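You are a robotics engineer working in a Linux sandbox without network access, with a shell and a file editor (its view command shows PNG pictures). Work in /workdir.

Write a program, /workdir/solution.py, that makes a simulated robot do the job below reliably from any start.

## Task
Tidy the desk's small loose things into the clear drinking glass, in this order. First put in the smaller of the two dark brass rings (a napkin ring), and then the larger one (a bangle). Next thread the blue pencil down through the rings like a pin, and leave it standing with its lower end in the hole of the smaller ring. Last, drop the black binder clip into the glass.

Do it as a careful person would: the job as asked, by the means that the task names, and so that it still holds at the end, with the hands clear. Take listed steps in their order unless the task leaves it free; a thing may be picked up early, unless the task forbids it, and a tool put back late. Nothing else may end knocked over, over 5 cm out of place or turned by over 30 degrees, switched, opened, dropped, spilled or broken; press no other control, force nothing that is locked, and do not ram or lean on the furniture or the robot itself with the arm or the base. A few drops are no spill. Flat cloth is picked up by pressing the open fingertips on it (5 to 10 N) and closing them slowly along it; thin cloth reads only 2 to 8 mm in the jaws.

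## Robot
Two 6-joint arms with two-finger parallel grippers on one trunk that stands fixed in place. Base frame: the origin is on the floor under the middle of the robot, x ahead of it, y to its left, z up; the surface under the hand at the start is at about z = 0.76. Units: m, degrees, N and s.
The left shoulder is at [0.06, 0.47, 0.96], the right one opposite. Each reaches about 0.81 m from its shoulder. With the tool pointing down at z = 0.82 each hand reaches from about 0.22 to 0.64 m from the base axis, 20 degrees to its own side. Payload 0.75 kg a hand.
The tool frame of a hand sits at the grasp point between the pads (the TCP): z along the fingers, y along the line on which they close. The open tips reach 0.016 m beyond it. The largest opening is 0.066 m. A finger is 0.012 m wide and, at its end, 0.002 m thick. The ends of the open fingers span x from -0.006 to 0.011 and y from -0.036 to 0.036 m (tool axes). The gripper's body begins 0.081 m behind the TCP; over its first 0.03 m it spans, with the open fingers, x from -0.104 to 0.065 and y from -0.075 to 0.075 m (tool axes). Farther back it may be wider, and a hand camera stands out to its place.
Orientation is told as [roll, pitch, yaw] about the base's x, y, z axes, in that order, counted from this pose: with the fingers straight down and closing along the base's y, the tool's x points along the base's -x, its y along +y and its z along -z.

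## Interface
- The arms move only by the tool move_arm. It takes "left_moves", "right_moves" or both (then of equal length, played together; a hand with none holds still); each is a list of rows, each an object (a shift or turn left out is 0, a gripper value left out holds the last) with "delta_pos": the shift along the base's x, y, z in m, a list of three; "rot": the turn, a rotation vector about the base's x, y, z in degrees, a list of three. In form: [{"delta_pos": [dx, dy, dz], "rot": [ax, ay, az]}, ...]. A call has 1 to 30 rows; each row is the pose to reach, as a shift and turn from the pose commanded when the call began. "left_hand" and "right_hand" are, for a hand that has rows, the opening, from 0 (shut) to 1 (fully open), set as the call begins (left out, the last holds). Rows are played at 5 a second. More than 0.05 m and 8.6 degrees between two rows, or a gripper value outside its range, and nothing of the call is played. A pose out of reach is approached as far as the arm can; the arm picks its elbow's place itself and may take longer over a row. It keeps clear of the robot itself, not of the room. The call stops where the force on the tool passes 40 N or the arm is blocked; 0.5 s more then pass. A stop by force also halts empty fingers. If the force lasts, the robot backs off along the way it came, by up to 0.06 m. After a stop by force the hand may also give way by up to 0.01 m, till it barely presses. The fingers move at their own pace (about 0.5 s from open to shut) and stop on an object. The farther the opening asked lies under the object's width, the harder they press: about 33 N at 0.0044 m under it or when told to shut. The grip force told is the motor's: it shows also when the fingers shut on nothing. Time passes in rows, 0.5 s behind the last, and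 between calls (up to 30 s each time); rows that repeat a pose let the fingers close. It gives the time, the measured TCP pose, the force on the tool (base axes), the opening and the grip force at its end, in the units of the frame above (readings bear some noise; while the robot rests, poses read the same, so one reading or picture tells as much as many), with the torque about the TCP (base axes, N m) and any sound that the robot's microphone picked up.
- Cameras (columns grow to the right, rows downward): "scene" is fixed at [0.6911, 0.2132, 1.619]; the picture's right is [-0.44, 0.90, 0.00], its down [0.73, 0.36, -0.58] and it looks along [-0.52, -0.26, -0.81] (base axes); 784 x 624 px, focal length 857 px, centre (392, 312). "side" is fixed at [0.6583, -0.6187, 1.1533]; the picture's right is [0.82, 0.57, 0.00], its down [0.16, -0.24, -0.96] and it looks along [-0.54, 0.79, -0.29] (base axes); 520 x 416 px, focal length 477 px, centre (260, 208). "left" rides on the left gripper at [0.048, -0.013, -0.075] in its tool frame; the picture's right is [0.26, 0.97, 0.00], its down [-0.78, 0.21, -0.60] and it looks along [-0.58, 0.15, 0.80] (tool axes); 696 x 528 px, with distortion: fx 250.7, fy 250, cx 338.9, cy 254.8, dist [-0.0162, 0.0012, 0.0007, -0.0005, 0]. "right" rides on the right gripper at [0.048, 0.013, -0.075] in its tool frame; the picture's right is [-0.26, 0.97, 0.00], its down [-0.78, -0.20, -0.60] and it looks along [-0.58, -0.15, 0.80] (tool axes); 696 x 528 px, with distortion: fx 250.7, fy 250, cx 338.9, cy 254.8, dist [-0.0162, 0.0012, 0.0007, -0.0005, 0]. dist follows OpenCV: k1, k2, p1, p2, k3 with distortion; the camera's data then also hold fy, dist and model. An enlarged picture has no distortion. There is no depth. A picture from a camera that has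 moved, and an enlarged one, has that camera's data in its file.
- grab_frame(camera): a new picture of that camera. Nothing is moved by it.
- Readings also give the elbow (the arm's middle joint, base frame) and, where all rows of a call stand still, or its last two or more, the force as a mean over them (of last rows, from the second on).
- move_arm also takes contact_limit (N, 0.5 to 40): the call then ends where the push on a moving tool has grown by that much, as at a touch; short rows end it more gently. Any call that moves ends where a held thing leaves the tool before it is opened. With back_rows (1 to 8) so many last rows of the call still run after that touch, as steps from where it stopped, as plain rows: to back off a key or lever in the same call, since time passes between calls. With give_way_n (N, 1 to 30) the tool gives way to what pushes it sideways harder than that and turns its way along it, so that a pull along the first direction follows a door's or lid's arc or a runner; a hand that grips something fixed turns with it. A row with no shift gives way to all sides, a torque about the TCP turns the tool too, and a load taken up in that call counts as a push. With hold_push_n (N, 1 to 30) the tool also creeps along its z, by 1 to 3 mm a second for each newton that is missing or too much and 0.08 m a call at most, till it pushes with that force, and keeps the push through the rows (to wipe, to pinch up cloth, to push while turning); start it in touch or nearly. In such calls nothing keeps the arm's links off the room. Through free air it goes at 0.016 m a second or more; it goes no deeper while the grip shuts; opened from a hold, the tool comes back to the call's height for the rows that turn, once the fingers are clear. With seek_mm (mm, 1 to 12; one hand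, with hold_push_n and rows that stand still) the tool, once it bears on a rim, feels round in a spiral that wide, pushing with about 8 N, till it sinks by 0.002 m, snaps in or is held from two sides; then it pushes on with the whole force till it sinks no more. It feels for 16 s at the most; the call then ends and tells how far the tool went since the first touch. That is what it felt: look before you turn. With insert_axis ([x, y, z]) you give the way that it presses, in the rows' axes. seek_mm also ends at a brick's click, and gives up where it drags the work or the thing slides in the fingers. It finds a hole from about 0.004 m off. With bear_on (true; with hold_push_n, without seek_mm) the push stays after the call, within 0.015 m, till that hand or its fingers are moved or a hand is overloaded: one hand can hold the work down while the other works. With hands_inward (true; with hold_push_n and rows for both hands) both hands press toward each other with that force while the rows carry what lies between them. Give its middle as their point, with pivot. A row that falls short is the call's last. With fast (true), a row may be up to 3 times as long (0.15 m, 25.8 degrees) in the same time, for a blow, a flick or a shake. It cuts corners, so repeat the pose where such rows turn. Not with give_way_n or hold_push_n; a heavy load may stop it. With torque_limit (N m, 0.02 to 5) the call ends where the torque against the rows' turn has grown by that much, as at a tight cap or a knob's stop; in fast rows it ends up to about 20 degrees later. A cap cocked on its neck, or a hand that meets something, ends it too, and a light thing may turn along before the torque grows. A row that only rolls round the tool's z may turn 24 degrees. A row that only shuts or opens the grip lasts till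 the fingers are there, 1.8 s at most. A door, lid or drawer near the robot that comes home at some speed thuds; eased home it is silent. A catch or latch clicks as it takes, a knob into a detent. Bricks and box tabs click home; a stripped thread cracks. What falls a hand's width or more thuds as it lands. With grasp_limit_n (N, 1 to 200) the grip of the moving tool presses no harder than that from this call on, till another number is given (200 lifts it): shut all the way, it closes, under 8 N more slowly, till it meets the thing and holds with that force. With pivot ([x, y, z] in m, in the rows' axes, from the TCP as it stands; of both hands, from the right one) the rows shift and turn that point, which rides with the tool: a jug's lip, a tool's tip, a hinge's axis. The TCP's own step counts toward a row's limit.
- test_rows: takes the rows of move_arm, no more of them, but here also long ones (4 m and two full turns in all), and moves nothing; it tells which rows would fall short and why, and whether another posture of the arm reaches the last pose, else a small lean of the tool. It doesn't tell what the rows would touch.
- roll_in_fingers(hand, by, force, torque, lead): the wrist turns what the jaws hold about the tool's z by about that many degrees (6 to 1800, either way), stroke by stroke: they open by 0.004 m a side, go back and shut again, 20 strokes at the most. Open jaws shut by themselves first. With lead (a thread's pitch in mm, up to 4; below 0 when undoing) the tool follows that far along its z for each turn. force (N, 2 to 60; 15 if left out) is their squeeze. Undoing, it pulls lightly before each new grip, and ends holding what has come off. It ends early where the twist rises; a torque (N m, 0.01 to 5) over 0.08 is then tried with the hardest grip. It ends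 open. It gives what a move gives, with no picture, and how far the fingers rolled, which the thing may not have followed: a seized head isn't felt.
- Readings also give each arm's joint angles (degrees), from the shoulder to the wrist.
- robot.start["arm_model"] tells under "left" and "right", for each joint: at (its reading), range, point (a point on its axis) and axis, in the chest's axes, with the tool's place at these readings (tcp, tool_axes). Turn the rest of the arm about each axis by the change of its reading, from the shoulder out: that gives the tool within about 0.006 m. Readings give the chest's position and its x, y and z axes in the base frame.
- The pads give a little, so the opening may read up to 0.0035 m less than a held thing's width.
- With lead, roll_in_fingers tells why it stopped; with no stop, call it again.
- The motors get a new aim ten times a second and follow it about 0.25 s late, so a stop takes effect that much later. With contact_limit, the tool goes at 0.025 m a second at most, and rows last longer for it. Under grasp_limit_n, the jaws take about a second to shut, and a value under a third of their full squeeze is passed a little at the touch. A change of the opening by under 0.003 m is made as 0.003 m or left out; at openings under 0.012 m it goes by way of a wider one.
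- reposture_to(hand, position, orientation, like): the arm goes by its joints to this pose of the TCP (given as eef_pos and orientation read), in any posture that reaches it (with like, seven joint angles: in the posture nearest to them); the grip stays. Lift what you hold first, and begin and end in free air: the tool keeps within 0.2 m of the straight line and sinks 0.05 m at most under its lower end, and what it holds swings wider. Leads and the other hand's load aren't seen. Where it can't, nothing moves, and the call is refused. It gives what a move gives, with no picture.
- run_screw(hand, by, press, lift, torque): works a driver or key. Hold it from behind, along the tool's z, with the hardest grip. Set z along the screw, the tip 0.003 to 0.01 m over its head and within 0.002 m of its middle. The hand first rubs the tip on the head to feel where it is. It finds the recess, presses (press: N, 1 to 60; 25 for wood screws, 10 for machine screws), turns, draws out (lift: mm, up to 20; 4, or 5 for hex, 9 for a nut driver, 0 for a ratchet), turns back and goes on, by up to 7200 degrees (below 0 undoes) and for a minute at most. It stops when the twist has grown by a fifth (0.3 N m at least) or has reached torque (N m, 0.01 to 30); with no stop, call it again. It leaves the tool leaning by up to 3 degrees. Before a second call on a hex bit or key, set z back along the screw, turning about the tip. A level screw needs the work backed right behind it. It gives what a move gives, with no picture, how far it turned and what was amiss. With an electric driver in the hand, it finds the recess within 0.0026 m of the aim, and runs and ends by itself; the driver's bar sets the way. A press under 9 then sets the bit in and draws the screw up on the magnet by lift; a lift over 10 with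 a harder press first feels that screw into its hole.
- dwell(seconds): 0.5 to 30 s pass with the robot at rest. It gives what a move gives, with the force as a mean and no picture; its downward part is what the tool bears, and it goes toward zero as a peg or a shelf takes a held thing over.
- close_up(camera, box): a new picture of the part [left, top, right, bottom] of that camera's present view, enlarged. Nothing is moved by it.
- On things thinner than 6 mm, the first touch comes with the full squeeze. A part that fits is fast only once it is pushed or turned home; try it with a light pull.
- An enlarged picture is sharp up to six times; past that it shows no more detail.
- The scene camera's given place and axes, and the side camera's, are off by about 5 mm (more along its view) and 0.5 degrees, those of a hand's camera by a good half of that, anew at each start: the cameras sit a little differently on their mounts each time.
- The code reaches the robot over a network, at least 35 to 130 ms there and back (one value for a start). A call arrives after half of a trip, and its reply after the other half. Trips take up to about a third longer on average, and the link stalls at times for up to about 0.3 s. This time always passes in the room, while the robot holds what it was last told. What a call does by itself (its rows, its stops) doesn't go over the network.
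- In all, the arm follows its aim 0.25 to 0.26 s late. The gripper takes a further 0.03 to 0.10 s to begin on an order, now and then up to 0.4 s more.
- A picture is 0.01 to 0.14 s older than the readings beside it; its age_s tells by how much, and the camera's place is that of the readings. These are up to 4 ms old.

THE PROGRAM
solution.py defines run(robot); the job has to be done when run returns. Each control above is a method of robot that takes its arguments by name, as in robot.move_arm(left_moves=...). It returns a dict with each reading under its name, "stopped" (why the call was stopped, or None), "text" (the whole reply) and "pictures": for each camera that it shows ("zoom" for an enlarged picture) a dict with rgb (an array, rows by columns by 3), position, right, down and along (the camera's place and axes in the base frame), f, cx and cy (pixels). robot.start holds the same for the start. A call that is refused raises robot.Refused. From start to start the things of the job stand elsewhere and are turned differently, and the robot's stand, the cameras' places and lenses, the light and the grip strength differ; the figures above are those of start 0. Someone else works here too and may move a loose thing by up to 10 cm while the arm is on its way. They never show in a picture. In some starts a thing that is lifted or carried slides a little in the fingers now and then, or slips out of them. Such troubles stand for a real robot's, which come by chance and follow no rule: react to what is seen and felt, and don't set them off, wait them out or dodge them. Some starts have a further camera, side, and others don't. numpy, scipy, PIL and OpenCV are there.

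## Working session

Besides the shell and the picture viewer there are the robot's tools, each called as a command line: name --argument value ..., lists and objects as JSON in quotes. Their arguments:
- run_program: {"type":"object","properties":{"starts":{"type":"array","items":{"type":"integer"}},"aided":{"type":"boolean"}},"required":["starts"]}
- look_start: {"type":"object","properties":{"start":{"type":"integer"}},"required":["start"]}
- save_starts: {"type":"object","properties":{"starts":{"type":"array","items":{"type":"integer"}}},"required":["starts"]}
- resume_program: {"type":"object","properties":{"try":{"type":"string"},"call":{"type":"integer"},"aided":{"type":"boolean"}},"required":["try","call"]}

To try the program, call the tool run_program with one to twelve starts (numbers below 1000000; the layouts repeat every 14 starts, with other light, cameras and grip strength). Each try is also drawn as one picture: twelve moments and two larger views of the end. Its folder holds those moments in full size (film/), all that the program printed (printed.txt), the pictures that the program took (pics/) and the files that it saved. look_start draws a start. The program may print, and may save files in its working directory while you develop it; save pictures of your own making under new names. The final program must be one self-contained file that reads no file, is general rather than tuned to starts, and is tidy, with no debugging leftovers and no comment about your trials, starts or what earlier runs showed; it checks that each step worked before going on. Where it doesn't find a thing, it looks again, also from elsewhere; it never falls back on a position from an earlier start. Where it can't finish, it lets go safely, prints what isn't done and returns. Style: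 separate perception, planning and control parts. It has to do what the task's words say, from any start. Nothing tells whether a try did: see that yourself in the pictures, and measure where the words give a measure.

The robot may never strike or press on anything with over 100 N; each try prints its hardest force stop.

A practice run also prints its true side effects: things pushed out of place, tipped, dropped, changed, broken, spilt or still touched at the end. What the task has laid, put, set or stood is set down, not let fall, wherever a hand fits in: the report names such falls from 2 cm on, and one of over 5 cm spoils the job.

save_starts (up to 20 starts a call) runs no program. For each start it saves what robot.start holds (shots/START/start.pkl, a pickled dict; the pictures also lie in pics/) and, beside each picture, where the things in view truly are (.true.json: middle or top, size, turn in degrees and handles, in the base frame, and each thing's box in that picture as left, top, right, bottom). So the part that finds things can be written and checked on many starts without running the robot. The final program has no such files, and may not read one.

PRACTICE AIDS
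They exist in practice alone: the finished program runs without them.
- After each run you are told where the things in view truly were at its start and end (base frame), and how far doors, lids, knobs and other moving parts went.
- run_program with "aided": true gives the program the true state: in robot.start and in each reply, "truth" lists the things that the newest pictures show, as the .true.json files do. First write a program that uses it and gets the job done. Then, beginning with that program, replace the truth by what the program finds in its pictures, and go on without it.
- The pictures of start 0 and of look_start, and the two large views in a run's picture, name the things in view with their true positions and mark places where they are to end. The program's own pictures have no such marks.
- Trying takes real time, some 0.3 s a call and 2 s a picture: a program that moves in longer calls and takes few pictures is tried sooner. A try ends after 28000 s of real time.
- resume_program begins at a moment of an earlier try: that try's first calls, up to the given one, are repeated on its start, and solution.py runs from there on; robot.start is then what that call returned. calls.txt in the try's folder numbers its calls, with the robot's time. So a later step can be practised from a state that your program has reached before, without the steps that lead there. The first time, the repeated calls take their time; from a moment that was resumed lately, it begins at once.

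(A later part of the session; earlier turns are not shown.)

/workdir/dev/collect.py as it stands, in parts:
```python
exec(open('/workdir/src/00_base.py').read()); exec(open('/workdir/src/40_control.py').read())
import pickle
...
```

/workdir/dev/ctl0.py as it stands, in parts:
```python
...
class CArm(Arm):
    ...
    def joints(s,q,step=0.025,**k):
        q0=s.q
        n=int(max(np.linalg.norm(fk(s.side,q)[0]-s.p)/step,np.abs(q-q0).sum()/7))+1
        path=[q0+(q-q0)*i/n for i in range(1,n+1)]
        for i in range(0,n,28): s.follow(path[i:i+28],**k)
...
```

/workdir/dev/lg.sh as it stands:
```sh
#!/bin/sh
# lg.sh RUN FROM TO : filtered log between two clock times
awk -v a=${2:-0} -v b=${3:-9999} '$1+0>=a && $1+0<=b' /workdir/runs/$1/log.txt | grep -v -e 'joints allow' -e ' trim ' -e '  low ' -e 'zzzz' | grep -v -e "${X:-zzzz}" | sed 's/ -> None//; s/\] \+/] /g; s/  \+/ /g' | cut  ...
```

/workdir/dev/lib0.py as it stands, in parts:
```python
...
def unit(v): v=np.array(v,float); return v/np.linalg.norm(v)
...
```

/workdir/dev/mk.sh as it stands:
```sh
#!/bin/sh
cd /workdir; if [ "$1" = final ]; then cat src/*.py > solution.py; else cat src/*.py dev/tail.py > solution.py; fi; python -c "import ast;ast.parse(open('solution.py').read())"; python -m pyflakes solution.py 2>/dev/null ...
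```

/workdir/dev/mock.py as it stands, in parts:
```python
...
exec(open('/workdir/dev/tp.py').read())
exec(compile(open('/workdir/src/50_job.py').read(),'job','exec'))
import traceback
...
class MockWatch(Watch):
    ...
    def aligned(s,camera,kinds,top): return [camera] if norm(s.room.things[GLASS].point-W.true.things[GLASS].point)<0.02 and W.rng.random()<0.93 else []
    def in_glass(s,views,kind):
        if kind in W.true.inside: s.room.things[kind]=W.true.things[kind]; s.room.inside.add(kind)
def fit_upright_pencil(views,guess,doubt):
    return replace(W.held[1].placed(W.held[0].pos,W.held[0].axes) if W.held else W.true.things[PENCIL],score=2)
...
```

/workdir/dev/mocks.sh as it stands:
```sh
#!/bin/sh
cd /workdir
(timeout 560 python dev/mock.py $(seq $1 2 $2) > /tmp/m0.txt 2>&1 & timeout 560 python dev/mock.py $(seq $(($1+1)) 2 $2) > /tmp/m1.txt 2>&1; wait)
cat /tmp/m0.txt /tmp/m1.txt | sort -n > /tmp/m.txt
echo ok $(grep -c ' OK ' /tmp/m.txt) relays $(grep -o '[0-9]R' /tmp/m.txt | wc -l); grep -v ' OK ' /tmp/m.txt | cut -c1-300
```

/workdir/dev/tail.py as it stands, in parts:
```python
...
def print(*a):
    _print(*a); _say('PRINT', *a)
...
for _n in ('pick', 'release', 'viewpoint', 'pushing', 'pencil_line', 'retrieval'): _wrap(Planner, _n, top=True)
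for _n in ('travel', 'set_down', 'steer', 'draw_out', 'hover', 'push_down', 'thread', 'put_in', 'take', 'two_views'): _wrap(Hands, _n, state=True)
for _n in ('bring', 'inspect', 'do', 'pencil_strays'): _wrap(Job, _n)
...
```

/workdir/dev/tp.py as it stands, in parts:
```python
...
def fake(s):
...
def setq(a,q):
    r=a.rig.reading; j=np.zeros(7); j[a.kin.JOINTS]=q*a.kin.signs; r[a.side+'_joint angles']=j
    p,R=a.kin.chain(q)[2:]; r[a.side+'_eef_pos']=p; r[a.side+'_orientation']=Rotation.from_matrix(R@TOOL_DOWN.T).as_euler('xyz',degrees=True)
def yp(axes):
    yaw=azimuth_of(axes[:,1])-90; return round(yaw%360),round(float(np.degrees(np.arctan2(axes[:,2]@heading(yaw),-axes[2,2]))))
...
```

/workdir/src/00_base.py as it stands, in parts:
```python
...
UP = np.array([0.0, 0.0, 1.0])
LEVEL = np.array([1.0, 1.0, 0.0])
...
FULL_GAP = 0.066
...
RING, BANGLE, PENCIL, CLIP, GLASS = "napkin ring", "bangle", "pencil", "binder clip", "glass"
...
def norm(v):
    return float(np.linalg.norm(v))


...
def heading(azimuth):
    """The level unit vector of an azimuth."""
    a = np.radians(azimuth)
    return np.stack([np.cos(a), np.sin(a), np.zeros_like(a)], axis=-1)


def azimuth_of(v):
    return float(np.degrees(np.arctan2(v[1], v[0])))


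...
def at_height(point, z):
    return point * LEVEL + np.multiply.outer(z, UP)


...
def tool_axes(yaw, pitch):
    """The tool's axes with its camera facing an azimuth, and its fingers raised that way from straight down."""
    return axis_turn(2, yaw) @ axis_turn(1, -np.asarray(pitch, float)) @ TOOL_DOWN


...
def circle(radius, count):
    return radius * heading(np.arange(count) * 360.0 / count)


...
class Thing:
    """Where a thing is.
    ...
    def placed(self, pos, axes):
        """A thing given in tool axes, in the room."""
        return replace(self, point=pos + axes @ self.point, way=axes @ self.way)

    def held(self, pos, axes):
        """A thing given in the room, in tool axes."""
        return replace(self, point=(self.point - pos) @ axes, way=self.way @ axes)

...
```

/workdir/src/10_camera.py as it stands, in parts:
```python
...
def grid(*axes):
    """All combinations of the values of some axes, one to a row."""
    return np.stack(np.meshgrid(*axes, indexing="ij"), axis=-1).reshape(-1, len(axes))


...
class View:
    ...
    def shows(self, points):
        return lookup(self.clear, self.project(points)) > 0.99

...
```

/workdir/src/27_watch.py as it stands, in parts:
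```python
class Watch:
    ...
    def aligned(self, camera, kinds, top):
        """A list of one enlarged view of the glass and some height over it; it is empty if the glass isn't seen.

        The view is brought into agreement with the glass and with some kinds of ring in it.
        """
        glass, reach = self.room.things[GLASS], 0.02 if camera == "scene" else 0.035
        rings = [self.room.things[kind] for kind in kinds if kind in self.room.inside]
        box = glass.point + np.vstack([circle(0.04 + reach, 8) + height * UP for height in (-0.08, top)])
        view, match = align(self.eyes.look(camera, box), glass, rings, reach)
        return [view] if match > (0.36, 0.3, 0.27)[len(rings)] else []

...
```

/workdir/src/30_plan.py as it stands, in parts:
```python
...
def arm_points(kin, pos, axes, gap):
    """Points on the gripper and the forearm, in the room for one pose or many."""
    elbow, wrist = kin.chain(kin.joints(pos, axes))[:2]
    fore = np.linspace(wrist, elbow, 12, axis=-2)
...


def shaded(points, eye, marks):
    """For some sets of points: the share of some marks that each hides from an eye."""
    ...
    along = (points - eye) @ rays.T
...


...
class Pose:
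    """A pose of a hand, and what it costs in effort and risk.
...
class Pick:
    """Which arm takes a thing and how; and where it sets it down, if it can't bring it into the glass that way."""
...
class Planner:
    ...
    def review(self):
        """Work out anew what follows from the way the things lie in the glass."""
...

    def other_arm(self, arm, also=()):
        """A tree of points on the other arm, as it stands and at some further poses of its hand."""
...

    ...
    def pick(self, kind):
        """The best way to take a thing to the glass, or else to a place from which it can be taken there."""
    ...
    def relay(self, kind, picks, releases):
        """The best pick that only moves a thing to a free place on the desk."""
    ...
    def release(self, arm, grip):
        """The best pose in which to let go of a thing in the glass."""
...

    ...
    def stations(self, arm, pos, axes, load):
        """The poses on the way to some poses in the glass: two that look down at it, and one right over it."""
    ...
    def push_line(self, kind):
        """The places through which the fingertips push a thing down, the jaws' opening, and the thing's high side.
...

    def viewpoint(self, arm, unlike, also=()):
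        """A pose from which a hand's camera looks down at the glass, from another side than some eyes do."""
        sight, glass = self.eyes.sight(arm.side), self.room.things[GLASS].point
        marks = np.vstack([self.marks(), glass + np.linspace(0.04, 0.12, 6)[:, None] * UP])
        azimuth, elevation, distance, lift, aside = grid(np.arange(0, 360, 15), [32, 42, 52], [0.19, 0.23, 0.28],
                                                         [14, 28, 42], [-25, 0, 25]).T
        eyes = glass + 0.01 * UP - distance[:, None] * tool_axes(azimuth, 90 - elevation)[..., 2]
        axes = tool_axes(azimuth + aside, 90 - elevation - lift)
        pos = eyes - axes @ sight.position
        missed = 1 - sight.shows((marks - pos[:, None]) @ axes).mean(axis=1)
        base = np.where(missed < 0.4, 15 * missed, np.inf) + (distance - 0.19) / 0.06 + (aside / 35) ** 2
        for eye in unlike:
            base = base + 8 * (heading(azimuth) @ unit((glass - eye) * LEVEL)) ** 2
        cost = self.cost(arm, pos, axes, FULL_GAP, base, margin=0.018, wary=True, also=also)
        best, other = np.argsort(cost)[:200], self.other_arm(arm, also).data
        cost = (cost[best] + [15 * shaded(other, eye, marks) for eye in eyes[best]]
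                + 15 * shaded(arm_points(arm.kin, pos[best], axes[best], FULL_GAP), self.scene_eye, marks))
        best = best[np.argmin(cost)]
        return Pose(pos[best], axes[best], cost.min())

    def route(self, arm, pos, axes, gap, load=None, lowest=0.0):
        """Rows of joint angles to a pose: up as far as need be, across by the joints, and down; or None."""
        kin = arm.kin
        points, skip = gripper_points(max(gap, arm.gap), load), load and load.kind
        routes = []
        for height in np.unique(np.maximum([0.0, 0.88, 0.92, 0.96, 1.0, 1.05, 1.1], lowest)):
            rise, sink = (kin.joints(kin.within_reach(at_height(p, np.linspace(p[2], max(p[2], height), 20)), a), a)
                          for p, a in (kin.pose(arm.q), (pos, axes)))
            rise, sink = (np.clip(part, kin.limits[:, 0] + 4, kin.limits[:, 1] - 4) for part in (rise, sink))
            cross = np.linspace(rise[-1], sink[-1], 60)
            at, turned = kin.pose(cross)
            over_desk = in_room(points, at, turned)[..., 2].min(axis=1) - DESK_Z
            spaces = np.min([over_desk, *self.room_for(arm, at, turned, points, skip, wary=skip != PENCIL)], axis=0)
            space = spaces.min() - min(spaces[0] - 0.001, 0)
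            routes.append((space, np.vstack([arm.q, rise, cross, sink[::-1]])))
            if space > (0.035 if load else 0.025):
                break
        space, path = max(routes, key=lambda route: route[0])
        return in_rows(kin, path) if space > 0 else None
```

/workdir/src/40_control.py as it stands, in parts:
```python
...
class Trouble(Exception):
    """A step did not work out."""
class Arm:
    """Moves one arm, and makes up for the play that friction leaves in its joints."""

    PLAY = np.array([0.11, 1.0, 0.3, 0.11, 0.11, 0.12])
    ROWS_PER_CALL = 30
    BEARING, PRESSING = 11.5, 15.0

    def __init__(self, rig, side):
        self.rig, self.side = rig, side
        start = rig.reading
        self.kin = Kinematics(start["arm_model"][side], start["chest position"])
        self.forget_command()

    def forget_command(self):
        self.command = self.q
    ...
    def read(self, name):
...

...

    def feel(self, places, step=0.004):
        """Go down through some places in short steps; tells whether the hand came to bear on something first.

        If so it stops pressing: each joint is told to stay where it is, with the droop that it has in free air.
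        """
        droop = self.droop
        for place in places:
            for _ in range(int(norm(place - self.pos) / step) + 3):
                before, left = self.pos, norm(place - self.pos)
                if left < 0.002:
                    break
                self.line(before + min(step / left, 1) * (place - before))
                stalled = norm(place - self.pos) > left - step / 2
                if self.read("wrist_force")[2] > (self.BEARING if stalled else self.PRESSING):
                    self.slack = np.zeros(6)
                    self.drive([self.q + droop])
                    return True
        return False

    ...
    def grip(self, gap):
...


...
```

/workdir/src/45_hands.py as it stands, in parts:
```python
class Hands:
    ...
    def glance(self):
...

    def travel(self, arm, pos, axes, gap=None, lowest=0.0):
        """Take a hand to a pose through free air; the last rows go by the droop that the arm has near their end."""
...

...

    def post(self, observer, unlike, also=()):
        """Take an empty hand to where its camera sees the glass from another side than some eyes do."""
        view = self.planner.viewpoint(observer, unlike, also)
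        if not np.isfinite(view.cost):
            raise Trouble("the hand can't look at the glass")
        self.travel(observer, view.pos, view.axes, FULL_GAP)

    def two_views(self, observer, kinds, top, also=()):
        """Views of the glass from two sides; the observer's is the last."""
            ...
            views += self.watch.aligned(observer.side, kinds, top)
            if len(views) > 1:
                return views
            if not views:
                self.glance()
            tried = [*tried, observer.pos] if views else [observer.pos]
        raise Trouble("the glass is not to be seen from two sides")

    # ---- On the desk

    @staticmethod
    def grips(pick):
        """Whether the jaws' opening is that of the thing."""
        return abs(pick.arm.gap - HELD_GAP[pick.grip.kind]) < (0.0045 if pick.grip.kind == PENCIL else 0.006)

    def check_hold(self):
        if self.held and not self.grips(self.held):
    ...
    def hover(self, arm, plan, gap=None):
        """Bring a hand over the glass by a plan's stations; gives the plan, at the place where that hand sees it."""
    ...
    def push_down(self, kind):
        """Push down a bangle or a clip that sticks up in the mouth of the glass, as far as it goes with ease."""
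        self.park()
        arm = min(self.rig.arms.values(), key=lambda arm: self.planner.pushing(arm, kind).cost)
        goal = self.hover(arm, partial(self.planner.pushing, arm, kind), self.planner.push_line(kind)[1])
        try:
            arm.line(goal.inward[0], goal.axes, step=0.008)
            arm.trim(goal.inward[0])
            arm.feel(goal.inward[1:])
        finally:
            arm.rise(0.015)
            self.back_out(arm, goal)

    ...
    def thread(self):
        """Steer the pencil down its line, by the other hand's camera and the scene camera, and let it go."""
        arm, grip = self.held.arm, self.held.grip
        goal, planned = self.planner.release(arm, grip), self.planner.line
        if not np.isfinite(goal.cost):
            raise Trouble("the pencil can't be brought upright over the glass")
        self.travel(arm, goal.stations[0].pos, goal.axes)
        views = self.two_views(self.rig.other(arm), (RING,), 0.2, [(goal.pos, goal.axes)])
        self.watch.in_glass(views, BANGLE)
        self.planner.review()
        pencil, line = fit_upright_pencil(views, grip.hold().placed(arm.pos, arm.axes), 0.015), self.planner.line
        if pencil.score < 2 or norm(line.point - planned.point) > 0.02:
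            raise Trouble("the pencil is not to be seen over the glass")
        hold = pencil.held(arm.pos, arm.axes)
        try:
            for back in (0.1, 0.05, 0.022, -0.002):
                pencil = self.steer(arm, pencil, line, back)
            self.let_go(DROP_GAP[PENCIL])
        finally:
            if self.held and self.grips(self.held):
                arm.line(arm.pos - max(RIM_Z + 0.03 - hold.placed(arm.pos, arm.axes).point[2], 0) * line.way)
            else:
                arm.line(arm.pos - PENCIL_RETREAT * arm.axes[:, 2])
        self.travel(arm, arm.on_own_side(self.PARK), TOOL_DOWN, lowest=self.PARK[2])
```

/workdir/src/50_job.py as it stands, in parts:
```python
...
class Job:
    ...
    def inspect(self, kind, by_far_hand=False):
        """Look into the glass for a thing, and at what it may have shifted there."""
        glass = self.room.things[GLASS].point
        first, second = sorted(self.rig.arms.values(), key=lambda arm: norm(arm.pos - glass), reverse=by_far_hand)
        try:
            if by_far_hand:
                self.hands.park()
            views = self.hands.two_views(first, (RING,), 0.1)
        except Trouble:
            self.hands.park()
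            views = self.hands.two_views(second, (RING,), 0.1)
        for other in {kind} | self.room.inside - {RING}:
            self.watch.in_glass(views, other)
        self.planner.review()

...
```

View /workdir/v/a.png

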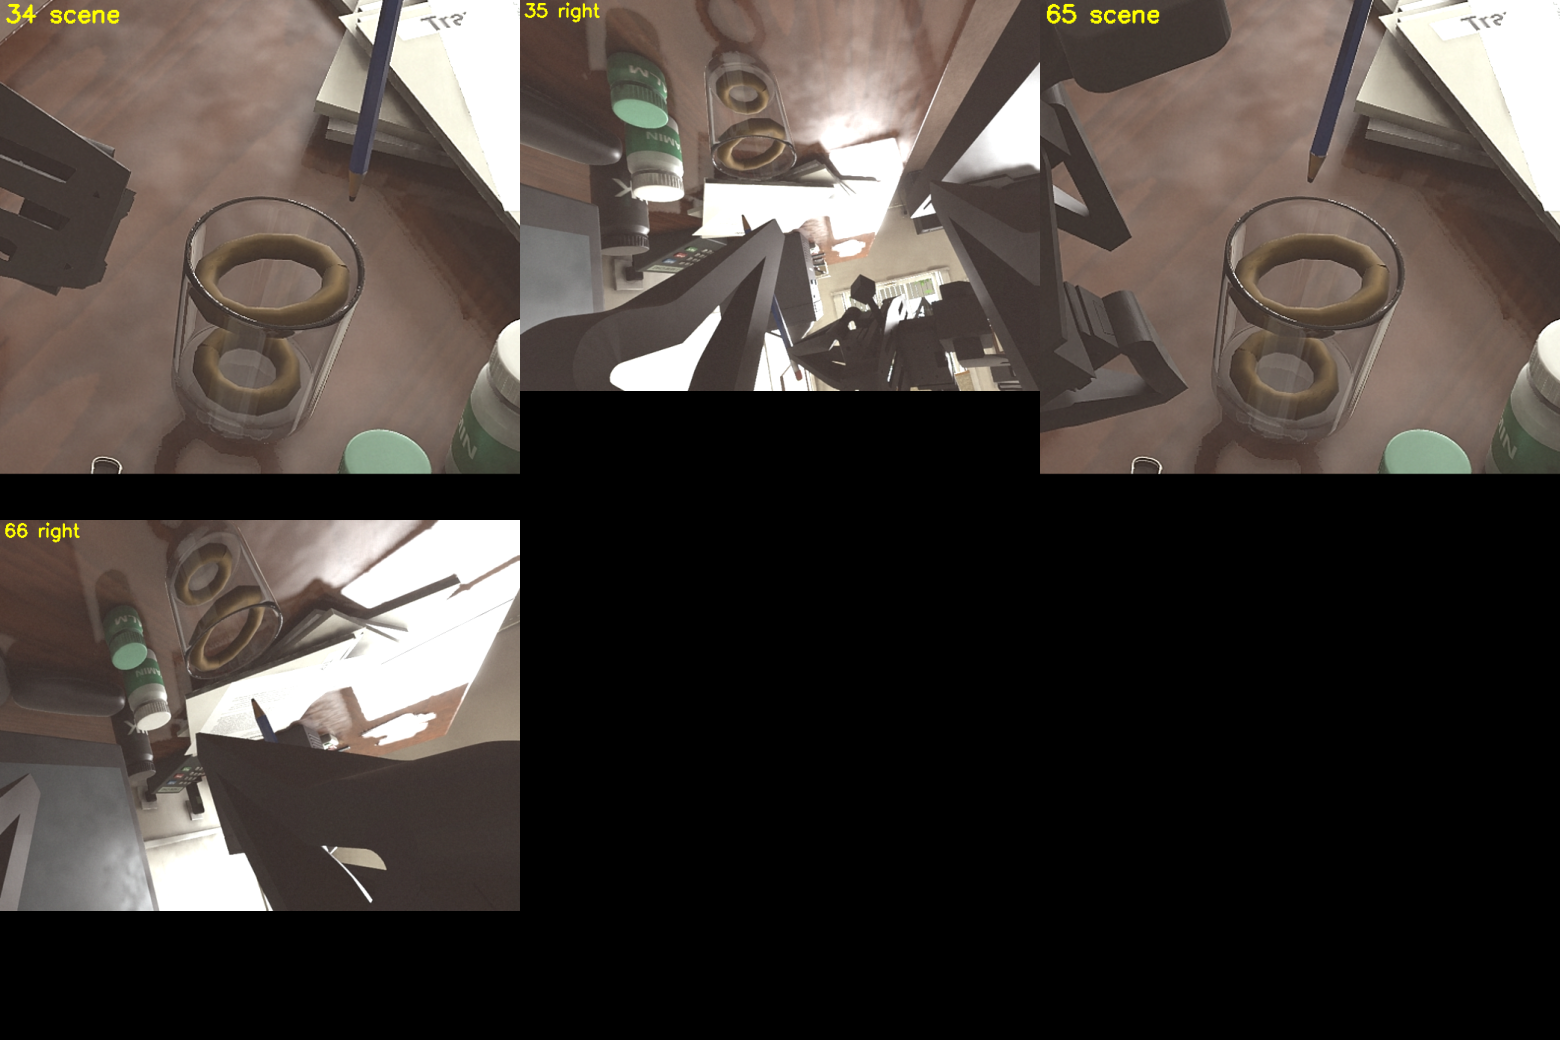

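```bash
cd /workdir; python - <<'E'
def sub(f,a,b):
    s=open(f).read(); assert s.count(a)==1,(f,a,s.count(a)); open(f,'w').write(s.replace(a,b))
s=open('src/30_plan.py').read()
a=s.index('    def viewpoint(self'); b=s.index('    def route(self')
s=s[:a]+'''    def viewpoint(self, arm, unlike, top, also=()):
        """A pose from which a hand's camera sees the glass and some height over it, from another side than some eyes."""
        sight, glass = self.eyes.sight(arm.side), self.room.things[GLASS].point
        over = [glass + circle(0.018, 3) + height * UP for height in np.arange(0.04, top - 0.05, 0.02)]
        marks = np.vstack([self.marks(), *over])
        azimuth, elevation, distance, lift, aside = grid(np.arange(0, 360, 15), [32, 42, 52], [0.19, 0.23, 0.28, 0.33],
                                                         [14, 28, 42, 52], [-25, 0, 25]).T
        eyes = glass + 0.01 * UP - distance[:, None] * tool_axes(azimuth, 90 - elevation)[..., 2]
        axes = tool_axes(azimuth + aside, 90 - elevation - lift)
        pos = eyes - axes @ sight.position
        missed = 1 - sight.shows((marks - pos[:, None]) @ axes).mean(axis=1)
        base = np.where(missed < 0.4, 25 * missed, np.inf) + (distance - 0.19) / 0.06 + (aside / 35) ** 2
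        for eye in unlike:
            base = base + 8 * (heading(azimuth) @ unit((glass - eye) * LEVEL)) ** 2
            base = base + 20 * np.exp(-((pos - eye) ** 2).sum(axis=1) / 0.04 ** 2)
        cost = self.cost(arm, pos, axes, FULL_GAP, base, margin=0.018, wary=True, also=also)
        best, other = np.argsort(cost)[:200], self.other_arm(arm, also).data
        cost = (cost[best] + [15 * shaded(other, eye, marks) for eye in eyes[best]]
                + 15 * shaded(arm_points(arm.kin, pos[best], axes[best], FULL_GAP), self.scene_eye, marks))
        best = best[np.argmin(cost)]
        return Pose(pos[best], axes[best], cost.min())

'''+s[b:]
open('src/30_plan.py','w').write(s)
s=open('src/45_hands.py').read()
a=s.index('    def post(self'); b=s.index('    # ---- On the desk')
s=s[:a]+'''    def view_pairs(self, observer, top, also=()):
        """Yields views of the glass and some height over it from two sides, with the observer at a new place each time."""
        scene, tried = [], []
        for _ in range(4):
            post = self.planner.viewpoint(observer, [self.planner.scene_eye, *tried], top, also)
            if not np.isfinite(post.cost):
                break
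            self.travel(observer, post.pos, post.axes, FULL_GAP)
            tried.append(observer.pos)
            views = self.watch.aligned("scene", (RING,), top) or scene
            scene = views + self.watch.aligned(observer.side, (RING,), top)
            if len(scene) > 1:
                yield scene
        raise Trouble("the glass is not to be seen from two sides")

'''+s[b:]
open('/tmp/draft.py','w').write(s)
E
cat dev/tp.py | head -40
```

```text
exec(open('/workdir/dev/env.py').read())
import json,os
def truths(s):
    T={}
    for f in sorted(glob.glob(f'/workdir/shots/{s}/pics/*.true.json')):
        for t in json.load(open(f))['things']: T[t['name']+('' if t['name'] in KIND else str(np.round(t['centre'],2)))]=t
    return T
def fake(s):
    T=truths(s); st=shotset(s); rig=Rig(FakeRobot(st))
    things={k:true_thing(T[n]) for n,k in KIND.items()}
    room=Room.__new__(Room); room.things=things; room.inside=set(); room.back=max(t.spine()[0][:,0].max() for t in things.values())+0.12; room.front=min(t.spine()[0][:,0].min() for t in things.values()); eyes=Eyes(rig)
    ticks=[np.arange(l,h,room.CELL) for l,h in zip(room.LOW,room.HIGH)]; cells=grid(*ticks).reshape(*map(len,ticks),3)
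    filled=np.zeros(cells.shape[:3],bool)
    balm=lambda T:next((np.array(t['centre']) for t in T.values() if t['name']=='balm jar'),np.array([0.54,0.07,0.781]))
    T0=truths(0);T1=truths(4)
    for t,off in [(t,balm(T)-balm(X)) for X in (T0,T1) for t in X.values()]:
        if t['name'] in KIND or 'size' not in t or t['name'].startswith('monit'): continue
        c=np.array(t['centre'])+off; rel=(cells-c)@axis_turn(2,t['yaw'])
        m=(abs(rel[...,0])<t['size'][0]/2)&(abs(rel[...,1])<t['size'][1]/2)
        if t['name'] in('balm jar','vitamin bottle','lid'): m=np.hypot(rel[...,0],rel[...,1])<t['size'][0]/2
        filled|=m&(cells[...,2]<t['foot_top_z'][1]+0.005)
    room.distance=room.CELL*(ndimage.distance_transform_edt(~filled)-ndimage.distance_transform_edt(filled))
    for side,a in rig.arms.items():
        q=a.kin.joints(np.array([0.30,0.42*np.sign(a.kin.shoulder[1]),1.06]),TOOL_DOWN); setq(a,q)
    return rig,room,Planner(rig,room,eyes)
def setq(a,q):
    r=a.rig.reading; j=np.zeros(7); j[a.kin.JOINTS]=q*a.kin.signs; r[a.side+'_joint angles']=j
    p,R=a.kin.chain(q)[2:]; r[a.side+'_eef_pos']=p; r[a.side+'_orientation']=Rotation.from_matrix(R@TOOL_DOWN.T).as_euler('xyz',degrees=True)
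def yp(axes):
    yaw=azimuth_of(axes[:,1])-90; return round(yaw%360),round(float(np.degrees(np.arctan2(axes[:,2]@heading(yaw),-axes[2,2]))))
if __name__=='__main__':
  for s in map(int,sys.argv[1:]):
    rig,room,P=fake(s)
    for kind in (RING,BANGLE,PENCIL,CLIP)[:int(os.environ.get("N",4))]:
        for n in range(3):
            t0=time.time(); P.review(); p=P.pick(kind); dt=time.time()-t0
            if not np.isfinite(p.cost): print(s,kind,'NONE'); break
            g=p.grip; txt=f'{s} {kind[:6]} {p.arm.side[0]} yaw {p.yaw%360:.0f} p {g.pitch} r{g.round} b{g.back} cost {p.cost:.1f} [{dt:.1f}s]'
            if p.relay:
                room.things[kind]=g.hold().placed(p.relay.pos,p.relay.axes); print(txt,'RELAY',room.things[kind].point.round(2),round(azimuth_of(room.things[kind].way)))
```

```bash
cd /workdir; python - <<'E'
def sub(f,a,b):
    s=open(f).read(); assert s.count(a)==1,(f,a,s.count(a)); open(f,'w').write(s.replace(a,b))
s=open('src/45_hands.py').read()
a=s.index('    def post(self'); b=s.index('    # ---- On the desk')
s=s[:a]+'''    def surround(self, observer, top, also=()):
        """Yields views of the glass and some height over it: from two sides, and then from more if asked again."""
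        views, tried = [], [self.planner.scene_eye]
        for _ in range(3):
            post = self.planner.viewpoint(observer, tried, top, also)
            if not np.isfinite(post.cost):
                break
            self.travel(observer, post.pos, post.axes, FULL_GAP)
            views = (views or self.watch.aligned("scene", (RING,), top)) + self.watch.aligned(observer.side, (RING,), top)
            if len(views) > 1:
                yield views
            if not views:
                self.glance()
            tried = [*tried, observer.pos] if views else [observer.pos]
        raise Trouble("the glass is not to be seen well from two sides")

'''+s[b:]
open('src/45_hands.py','w').write(s)
sub('src/45_hands.py','''        views = self.two_views(self.rig.other(arm), (RING,), 0.2, [(goal.pos, goal.axes)])
        self.watch.in_glass(views, BANGLE)
        self.planner.review()
        pencil, line = fit_upright_pencil(views, grip.hold().placed(arm.pos, arm.axes), 0.015), self.planner.line
        if pencil.score < 2 or norm(line.point - planned.point) > 0.02:
            raise Trouble("the pencil is not to be seen over the glass")
        hold = pencil.held(arm.pos, arm.axes)
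''','''        for views in self.surround(self.rig.other(arm), 0.2, [(goal.pos, goal.axes)]):
            pencil = fit_upright_pencil(views, grip.hold().placed(arm.pos, arm.axes), 0.015)
            if pencil.score > 1:
                break
        self.watch.in_glass(views, BANGLE)
        self.planner.review()
        hold, line = pencil.held(arm.pos, arm.axes), self.planner.line
        if norm(line.point - planned.point) > 0.02:
            raise Trouble("the glass has moved")
''')
sub('src/50_job.py','self.hands.two_views(first, (RING,), 0.1)','next(self.hands.surround(first, 0.12))')
sub('src/50_job.py','self.hands.two_views(second, (RING,), 0.1)','next(self.hands.surround(second, 0.12))')
# feel
sub('src/40_control.py','    BEARING, PRESSING = 11.5, 15.0\n','    FRICTION = 9.5\n')
sub('src/40_control.py','''    def feel(self, places, step=0.004):
        """Go down through some places in short steps; tells whether the hand came to bear on something first.

        If so it stops pressing: each joint is told to stay where it is, with the droop that it has in free air.
        """''','''    def feel(self, places, push=0.0, step=0.004):
        """Go down through some places in short steps; tells whether the hand came to bear on something first.

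        That takes a force beyond friction and a given push; the more, the better the hand still gets on.
        It then stops pressing: each joint is told to stay where it is, with the droop that it has in free air.
        """''')
sub('src/40_control.py','''                stalled = norm(place - self.pos) > left - step / 2
                if self.read("wrist_force")[2] > (self.BEARING if stalled else self.PRESSING):
''','''                headway = np.clip((left - norm(place - self.pos)) / step, 0, 1)
                if self.read("wrist_force")[2] > self.FRICTION + push + 5 * headway:
''')
sub('src/45_hands.py','arm.feel(goal.inward[1:])','arm.feel(goal.inward[1:], push=9.0 if gap else 2.0)')
sub('src/45_hands.py','''        goal = self.hover(arm, partial(self.planner.pushing, arm, kind), self.planner.push_line(kind)[1])
''','''        gap = self.planner.push_line(kind)[1]
        goal = self.hover(arm, partial(self.planner.pushing, arm, kind), gap)
''')
s=open('dev/tail.py').read().replace(", 'two_views'","")
open('dev/tail.py','w').write(s)
E
cat > dev/t24.py <<'E'
"""free-air and contact forces in the felt steps"""
import re, sys, glob, numpy as np
def nums(s): return [float(x) for x in re.findall(r'-?\d+\.?\d*(?:e-?\d+)?', s)]
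air=[]
for r in sorted(sum([glob.glob(f'/workdir/runs/{p}*') for p in sys.argv[1:]], [])):
    try: L = open(r + '/log.txt').read().split('\n')
    except Exception: continue
    seq=[]
    for l in L:
        if '   low' in l: v=nums(l.split('low')[1]); seq.append((v[2],v[5]))
        elif ' feel ' in l and '->' in l:
            if 'True' in l and len(seq)>3 and seq[-1][0]<0.8: end=seq[-1][0]; air+=[(1000*(a[0]-b[0]),b[1],1000*(b[0]-end),r[14:]) for a,b in zip(seq[:-2],seq[1:-1])]
            elif 'False' in l: air+=[(1000*(a[0]-b[0]),b[1],99,r[14:]) for a,b in zip(seq[:-1],seq[1:])]
            seq=[]
        elif ' trim ' in l: seq=[]
print(len(air)); print([(round(p,1),f,round(h,1),n) for p,f,h,n in air if h>1.5 and f>8.4+5*np.clip(p/4,0,1)])
import collections; print(sorted(collections.Counter(f for p,f,h,n in air if h>3).items()))
print(sorted(collections.Counter(f for p,f,h,n in air if h>3 and p<1).items()))
E
python dev/t24.py 023 024 025 026 028 029
cat > dev/t25.py <<'E'
import sys; ARGS=sys.argv[1:]; __name__='x'
exec(open('/workdir/dev/tp.py').read())
for s in range(14):
    rig,room,P=fake(s); G=room.things[GLASS].point
    room.things[RING]=Thing(RING,at_height(G,0.778)); room.things[BANGLE]=Thing(BANGLE,at_height(G,0.835),unit([0.3,0.3,1])); room.inside={RING,BANGLE}; room.lookalikes=[]
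    P.review(); p=P.pick(PENCIL)
    if p.relay: room.things[PENCIL]=p.grip.hold().placed(p.relay.pos,p.relay.axes); p=P.pick(PENCIL)
    goal=P.release(p.arm,p.grip); setq(p.arm,p.arm.kin.joints(goal.stations[0].pos,goal.axes)); del room.things[PENCIL]; o=rig.other(p.arm); tried=[P.scene_eye]; out=[]
    for i in range(2):
        t0=time.time(); v=P.viewpoint(o,tried,0.2,[(goal.pos,goal.axes)]); tried.append(v.pos); sight=P.eyes.sight(o.side)
        line=G+np.linspace(0.04,0.16,10)[:,None]*UP; eye=v.pos+v.axes@sight.position
        out.append(f'c{v.cost:.1f} {yp(v.axes)} d{norm(eye-G):.2f} az{azimuth_of(G-eye):.0f} sees {sight.shows((line-v.pos)@v.axes).mean():.1f}/{sight.shows((P.marks()-v.pos)@v.axes).mean():.1f} {time.time()-t0:.1f}s')
    print(s,G[:2].round(2),p.arm.side,f'b{p.grip.back} rel{goal.cost:.1f}',' | '.join(out))
E
sh dev/mk.sh; python dev/t25.py
```

```text
815
[(0.7, 10.0, 99, '024_start26'), (0.6, 11.0, 99, '024_start26'), (0.2, 10.0, 99, '024_start26'), (1.6, 11.0, 99, '026_start42')]
[(-12.0, 1), (-11.0, 1), (-4.0, 1), (-3.0, 1), (-2.0, 3), (-1.0, 7), (-0.0, 4), (1.0, 6), (2.0, 5), (3.0, 8), (4.0, 36), (5.0, 95), (6.0, 103), (7.0, 21), (8.0, 5), (9.0, 2), (10.0, 3), (11.0, 3)]
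[(-12.0, 1), (-11.0, 1), (-4.0, 1), (-3.0, 1), (-2.0, 1), (-1.0, 2), (-0.0, 2), (2.0, 2), (3.0, 1), (4.0, 1), (6.0, 3), (8.0, 1), (10.0, 2), (11.0, 1)]
0 [0.39 0.  ] left b0.1 rel2.3 c2.9 (120, 30) d0.24 az120 sees 1.0/1.0 0.3s | c10.4 (90, 34) d0.29 az90 sees 1.0/1.0 0.2s
1 [0.33 0.04] left b0.14 rel0.5 c2.2 (45, 24) d0.29 az45 sees 1.0/1.0 0.3s | c8.2 (0, 30) d0.29 az0 sees 1.0/1.0 0.3s
2 [0.42 0.05] right b0.14 rel0.7 c7.3 (300, 16) d0.34 az-60 sees 1.0/1.0 0.3s | c13.4 (255, 44) d0.34 az-105 sees 1.0/1.0 0.3s
3 [0.4  0.07] left b0.14 rel1.9 c2.6 (45, 16) d0.29 az45 sees 1.0/1.0 0.2s | c10.0 (90, 16) d0.29 az90 sees 1.0/1.0 0.3s
4 [0.33 0.1 ] left b0.14 rel0.7 c3.7 (120, 44) d0.29 az120 sees 1.0/1.0 0.2s | c13.4 (145, 6) d0.34 az120 sees 0.8/1.0 0.2s
5 [0.43 0.  ] left b0.14 rel0.7 c9.8 (105, 16) d0.29 az105 sees 1.0/1.0 0.3s | c15.6 (45, 30) d0.34 az45 sees 1.0/1.0 0.3s
6 [0.33 0.08] left b0.12 rel1.9 c2.5 (90, 16) d0.29 az90 sees 1.0/1.0 0.3s | c9.2 (45, 16) d0.29 az45 sees 1.0/1.0 0.2s
7 [ 0.37 -0.03] right b0.14 rel0.5 c3.9 (240, 44) d0.29 az-120 sees 1.0/1.0 0.3s | c13.4 (215, 6) d0.34 az-120 sees 0.8/1.0 0.3s
8 [0.45 0.1 ] right b0.14 rel1.8 c7.3 (285, 30) d0.29 az-75 sees 1.0/1.0 0.2s | c13.1 (315, 30) d0.34 az-45 sees 1.0/1.0 0.2s
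9 [0.27 0.09] left b0.14 rel1.3 c1.6 (120, 16) d0.29 az120 sees 1.0/1.0 0.3s | c9.6 (30, 30) d0.29 az30 sees 1.0/1.0 0.3s
10 [0.43 0.07] left b0.14 rel0.9 c1.6 (60, 16) d0.29 az60 sees 1.0/1.0 0.2s | c8.4 (15, 30) d0.29 az15 sees 1.0/1.0 0.2s
11 [0.31 0.1 ] left b0.12 rel1.0 c5.5 (120, 30) d0.29 az120 sees 1.0/1.0 0.2s | c8.3 (15, 44) d0.29 az15 sees 1.0/1.0 0.2s
12 [0.33 0.1 ] left b0.14 rel0.7 c2.3 (120, 44) d0.29 az120 sees 1.0/1.0 0.2s | c10.9 (90, 16) d0.29 az90 sees 1.0/1.0 0.2s
13 [0.36 0.03] left b0.14 rel1.0 c2.4 (60, 16) d0.29 az60 sees 1.0/1.0 0.2s | c10.0 (15, 30) d0.29 az15 sees 1.0/1.0 0.2s
```

```bash
cd /workdir; sed -i 's/0.02 if camera == "scene" else 0.035/0.02 if camera == "scene" else 0.042/' src/25_room.py; for d in runs/02[2-9]_*; do [ -f $d/log.txt ] && awk -v n=$(basename $d) '/ pick \[/{k=$3; g=$0; sub(/.*G\(/,"",g); sub(/\).*/,"",g)} / grip \[0.0000/{t=$1} /STOPPED.*left the tool/{printf "%s %s after %.0fs (%s)\n", n,k,$1-t,g} /PRINT.*missed/{printf "%s %s missed (%s)\n", n,k,g}' $d/log.txt; done; grep -c ' take \[' runs/02[2-9]_*/log.txt | awk -F: '{s+=$2} END{print s, NR}'
```

```text
024_start23 [pencil] missed (pencil p0 r0 b0.14)
025_start36 [pencil] after 0s (pencil p0 r180 b0.14 l0)
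025_start36 [pencil] after 1s (pencil p-10 r180 b0.14 l0)
025_start37 [binder missed (binder p10 r0 b0.001 l-11)
026_start42 [binder after 29s (binder p-20 r180 b0.001 l0)
026_start44 [binder missed (binder p-20 r22 b0.001 l11)
029_start50 [pencil] after 0s (pencil p10 r0 b0.14 l0)
029_start50 [pencil] after 1s (pencil p20 r0 b0.14 l0)
149 40
```

```bash
cd /workdir; cat > dev/t26.py <<'E'
"""pencil picks"""
import re, sys, glob, numpy as np
def nums(s): return [float(x) for x in re.findall(r'-?\d+\.?\d*(?:e-?\d+)?', s)]
for r in sorted(sum([glob.glob(f'/workdir/runs/{p}*') for p in sys.argv[1:]], [])):
    try: L = open(r + '/log.txt').read().split('\n')
    except Exception: continue
    g=None; out=[]; feel=None
    for l in L:
        if ' pick [' in l: g=l.split('G(')[1].split(')')[0] if 'pencil' in l and 'G(' in l else None; arm=l.split('Pick(')[1][0]; feel=None
        if not g: continue
        if ' feel ' in l and '|' in l and feel is None: feel=nums(l.split('|')[1])
        if ' grip [0.0000' in l and feel and feel[2]<0.8:
            v=nums(l.split('|')[1]); out.append(f'{arm} {g[7:].replace(" l0","")} +{1000*(v[2]-feel[2]):.1f} gap{1000*v[3]:.1f}'); feel=[1,1,1]
        if 'STOPPED' in l and 'left the tool' in l or 'PRINT' in l and 'missed' in l: out[-1]+=' SLIP'
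    if out: print(r[14:].replace('start',''), ' | '.join(out))
E
python dev/t26.py 024 025 026 028 029; X='travel\|glance\|glass_moved\| pic ' W=150 sh dev/lg.sh 029_start50 668 690;  X='travel\|glance\|glass_moved\| pic ' W=150 sh dev/lg.sh 029_start50 452 464 | grep TRUE; X='travel\|glance\|glass_moved\| pic ' W=150 sh dev/lg.sh 029_start50 690 720 | grep TRUE;  X='travel\|glance\|glass_moved\| pic ' W=150 sh dev/lg.sh 029_start50 420 440 | grep TRUE
```

```text
024_21 l p10 r180 b0.035 +1.9 gap5.3 | r p-38 r180 b0.14 +2.2 gap5.9
024_22 l p0 r180 b0.14 +0.6 gap6.2
024_23 l p0 r0 b0.14 +0.8 gap0.0 SLIP | l p20 r0 b0.14 +1.7 gap6.1
024_24 l p0 r180 b0.14 +0.7 gap6.1
024_25 l p10 r180 b0.035 +3.2 gap5.2 | l p0 r0 b0.14 +1.7 gap5.9
024_26 l p0 r180 b0.14 +1.6 gap6.2
025_27 l p0 r0 b0.14 +1.1 gap5.9
025_28 l p-10 r180 b0.12 +2.5 gap5.5
025_29 l p-10 r180 b0.14 +1.7 gap5.9
025_30 l p10 r180 b0.035 +2.8 gap5.5 | r p10 r0 b0.12 +1.6 gap5.6
025_31 l p0 r0 b0.14 +1.5 gap6.0
025_32 l p30 r0 b0.14 +1.7 gap6.0
025_33 l p10 r0 b0.14 +3.5 gap5.6
025_34 l p0 r0 b0.14 +1.1 gap5.9
025_35 l p10 r180 b0.035 +1.8 gap5.6
025_36 l p0 r180 b0.14 +0.1 gap6.0 SLIP | r p-10 r180 b0.14 +1.3 gap5.5 SLIP | r p0 r0 b0.14 +3.2 gap5.5
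025_37 l p10 r0 b0.14 +1.3 gap6.1
025_38 l p0 r180 b0.14 +0.6 gap6.7
026_39 l p-10 r0 b0.035 +0.9 gap6.1 | l p0 r0 b0.12 +2.2 gap5.5 | l p10 r0 b0.12 +1.6 gap5.5
026_40 l p10 r0 b0.12 +1.9 gap6.3
026_41 l p0 r0 b0.14 +2.0 gap6.2
026_42 l p-10 r180 b0.035 +2.3 gap5.4 | l p20 r0 b0.14 +1.5 gap5.4
026_43 l p20 r180 b0.035 +2.3 gap5.6 | l p0 r0 b0.14 +1.5 gap5.6
026_44 l p20 r180 b0.035 +3.0 gap5.7 | r p-10 r180 b0.12 +2.8 gap5.5
028_40 l p10 r180 b0.14 +1.1 gap5.5
029_45 l p0 r180 b0.14 +1.0 gap5.9
029_46 l p38 r0 b0.14 +1.2 gap5.9
029_47 l p10 r0 b0.14 +1.7 gap5.8
029_48 l p0 r0 b0.14 +1.9 gap6.2
029_49 l p-20 r0 b0.035 +1.2 gap5.9 | r p-30 r180 b0.14 +3.3 gap5.9
029_50 l p0 r180 b0.14 +3.2 gap5.7 | r p10 r0 b0.14 +0.3 gap6.2 SLIP | l p10 r0 b0.12 +2.0 gap5.7 | l p20 r0 b0.14 +1.4 gap6.8 SLIP | l p-10 r180 b0.14 +2.1 gap6.8
 668.2 thing [left pencil] -> <pencil [0.4545 0.1985 0.764 ] [0.86 0.5 0. ] s0.83> 
 669.6 thing [left pencil] -> <pencil [0.4532 0.1976 0.764 ] [0.87 0.5 0. ] s0.75> 
 679.1 feel [] -> True | [0.3305 0.1265 0.7785] gap 0.0276 F [-1. 2. -0.]
 682.9 grip [0.0000] | [0.3288 0.126 0.7799] gap 0.0068 F [0. 1. 1.]
 684.1 take [Pick(left G(pencil p20 r0 b0.14 l0) yaw 30 c1.0 relay None)] | [0.3278 0.1271 0.8067] gap 0.0068 F [-1. 1. -9.]
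 684.1 release [left G(pencil p20 r0 b0.14 l0)] -> Pose([0.444 0.1111 0.9216] yaw 220 p -65 c0.5) 
 684.1 STOPPED call 417 stopped in row 6 (left hand): the held thing left the tool; the commanded pose is now the measured one
 686.5 thread !! Trouble a move was stopped: stopped in row 6 (left hand): the held thing left the tool; the commanded pose is now the measured one 
 686.5 bring !! Trouble the pencil has slipped 
 686.5 PRINT the pencil has slipped
 686.5 viewpoint [left []] -> Pose([0.3285 0.0811 0.9256] yaw 15 p 16 c1.3) 
 688.0 TRUE pencil [0.362, 0.154, 0.764] 30.0 0
 688.0 align 0.45 shift [ 2.2 -7. 3.1] tilt [ 0. 0.1 -0. ] grain 0.35
 688.0 align 0.43 shift [ 1.1 -7.4 -3.2] tilt [ 1.2 0.8 -0. ] grain 0.47
 688.0 two_views [left [napkin ring] 0.1000] -> [view view] | [0.3282 0.0842 0.9209] gap 0.0660 F [-7. 14. -0.]
 688.0 fit_standing_pencil [[0.4556 0.0997 0.772 ]] -> <pencil [0.4499 0.1042 0.772 ] [ 0.21 0.05 -0.98] s-0.10> 
 688.0 fit_ring [<bangle [0.4556 0.0997 0.851 ] [0. 0. 1.] s0.00> [[0] [0] arr(11,)] arr(17,)] -> <bangle [0.4556 0.1017 0.8382] [-0.37 0.08 0.93] s0.
 688.0 pencil_line [] -> <pencil [0.4556 0.1009 0.7788] [-0. -0.14 -0.99] s0.01> 
 688.0 inspect [pencil] 
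 455.5 TRUE pencil [0.34, 0.052, 0.764] 60.0 0
 427.3 TRUE pencil [0.342, 0.055, 0.764] 60.0 0
```

```bash
cd /workdir; sh dev/mk.sh; sh dev/mocks.sh 0 23; cp -r src bak/src_run030
```

```text
ok 24 relays 11
```

```bash
cd /workdir; sh dev/mk.sh; wc -l solution.py src/*.py; ls runs | tail -8; cat dev/ev.sh; cat dev/mk.sh
```

```text
  2341 solution.py
   243 src/00_base.py
   176 src/10_camera.py
   363 src/20_things.py
   275 src/25_room.py
    82 src/27_watch.py
   480 src/30_plan.py
   163 src/40_control.py
   270 src/45_hands.py
   181 src/50_job.py
  4574 total
027_start40
028_start40
029_start45
029_start46
029_start47
029_start48
029_start49
029_start50
#!/bin/sh
# ev.sh RUN : the main events of a run
grep -e PRINT -e '!!' -e ' pick ' -e retrieval -e draw_out -e push_down -e strays -e END -e ' do ' -e STOPPED /workdir/runs/$1/log.txt | grep -v -e 'bring !!' | sed 's/ -> None//; s/\] \+/] /g; s/  \+/ /g; s/ | .*//' | cut -c1-${W:-130}
#!/bin/sh
cd /workdir; if [ "$1" = final ]; then cat src/*.py > solution.py; else cat src/*.py dev/tail.py > solution.py; fi; python -c "import ast;ast.parse(open('solution.py').read())"; python -m pyflakes solution.py 2>/dev/null | head
```

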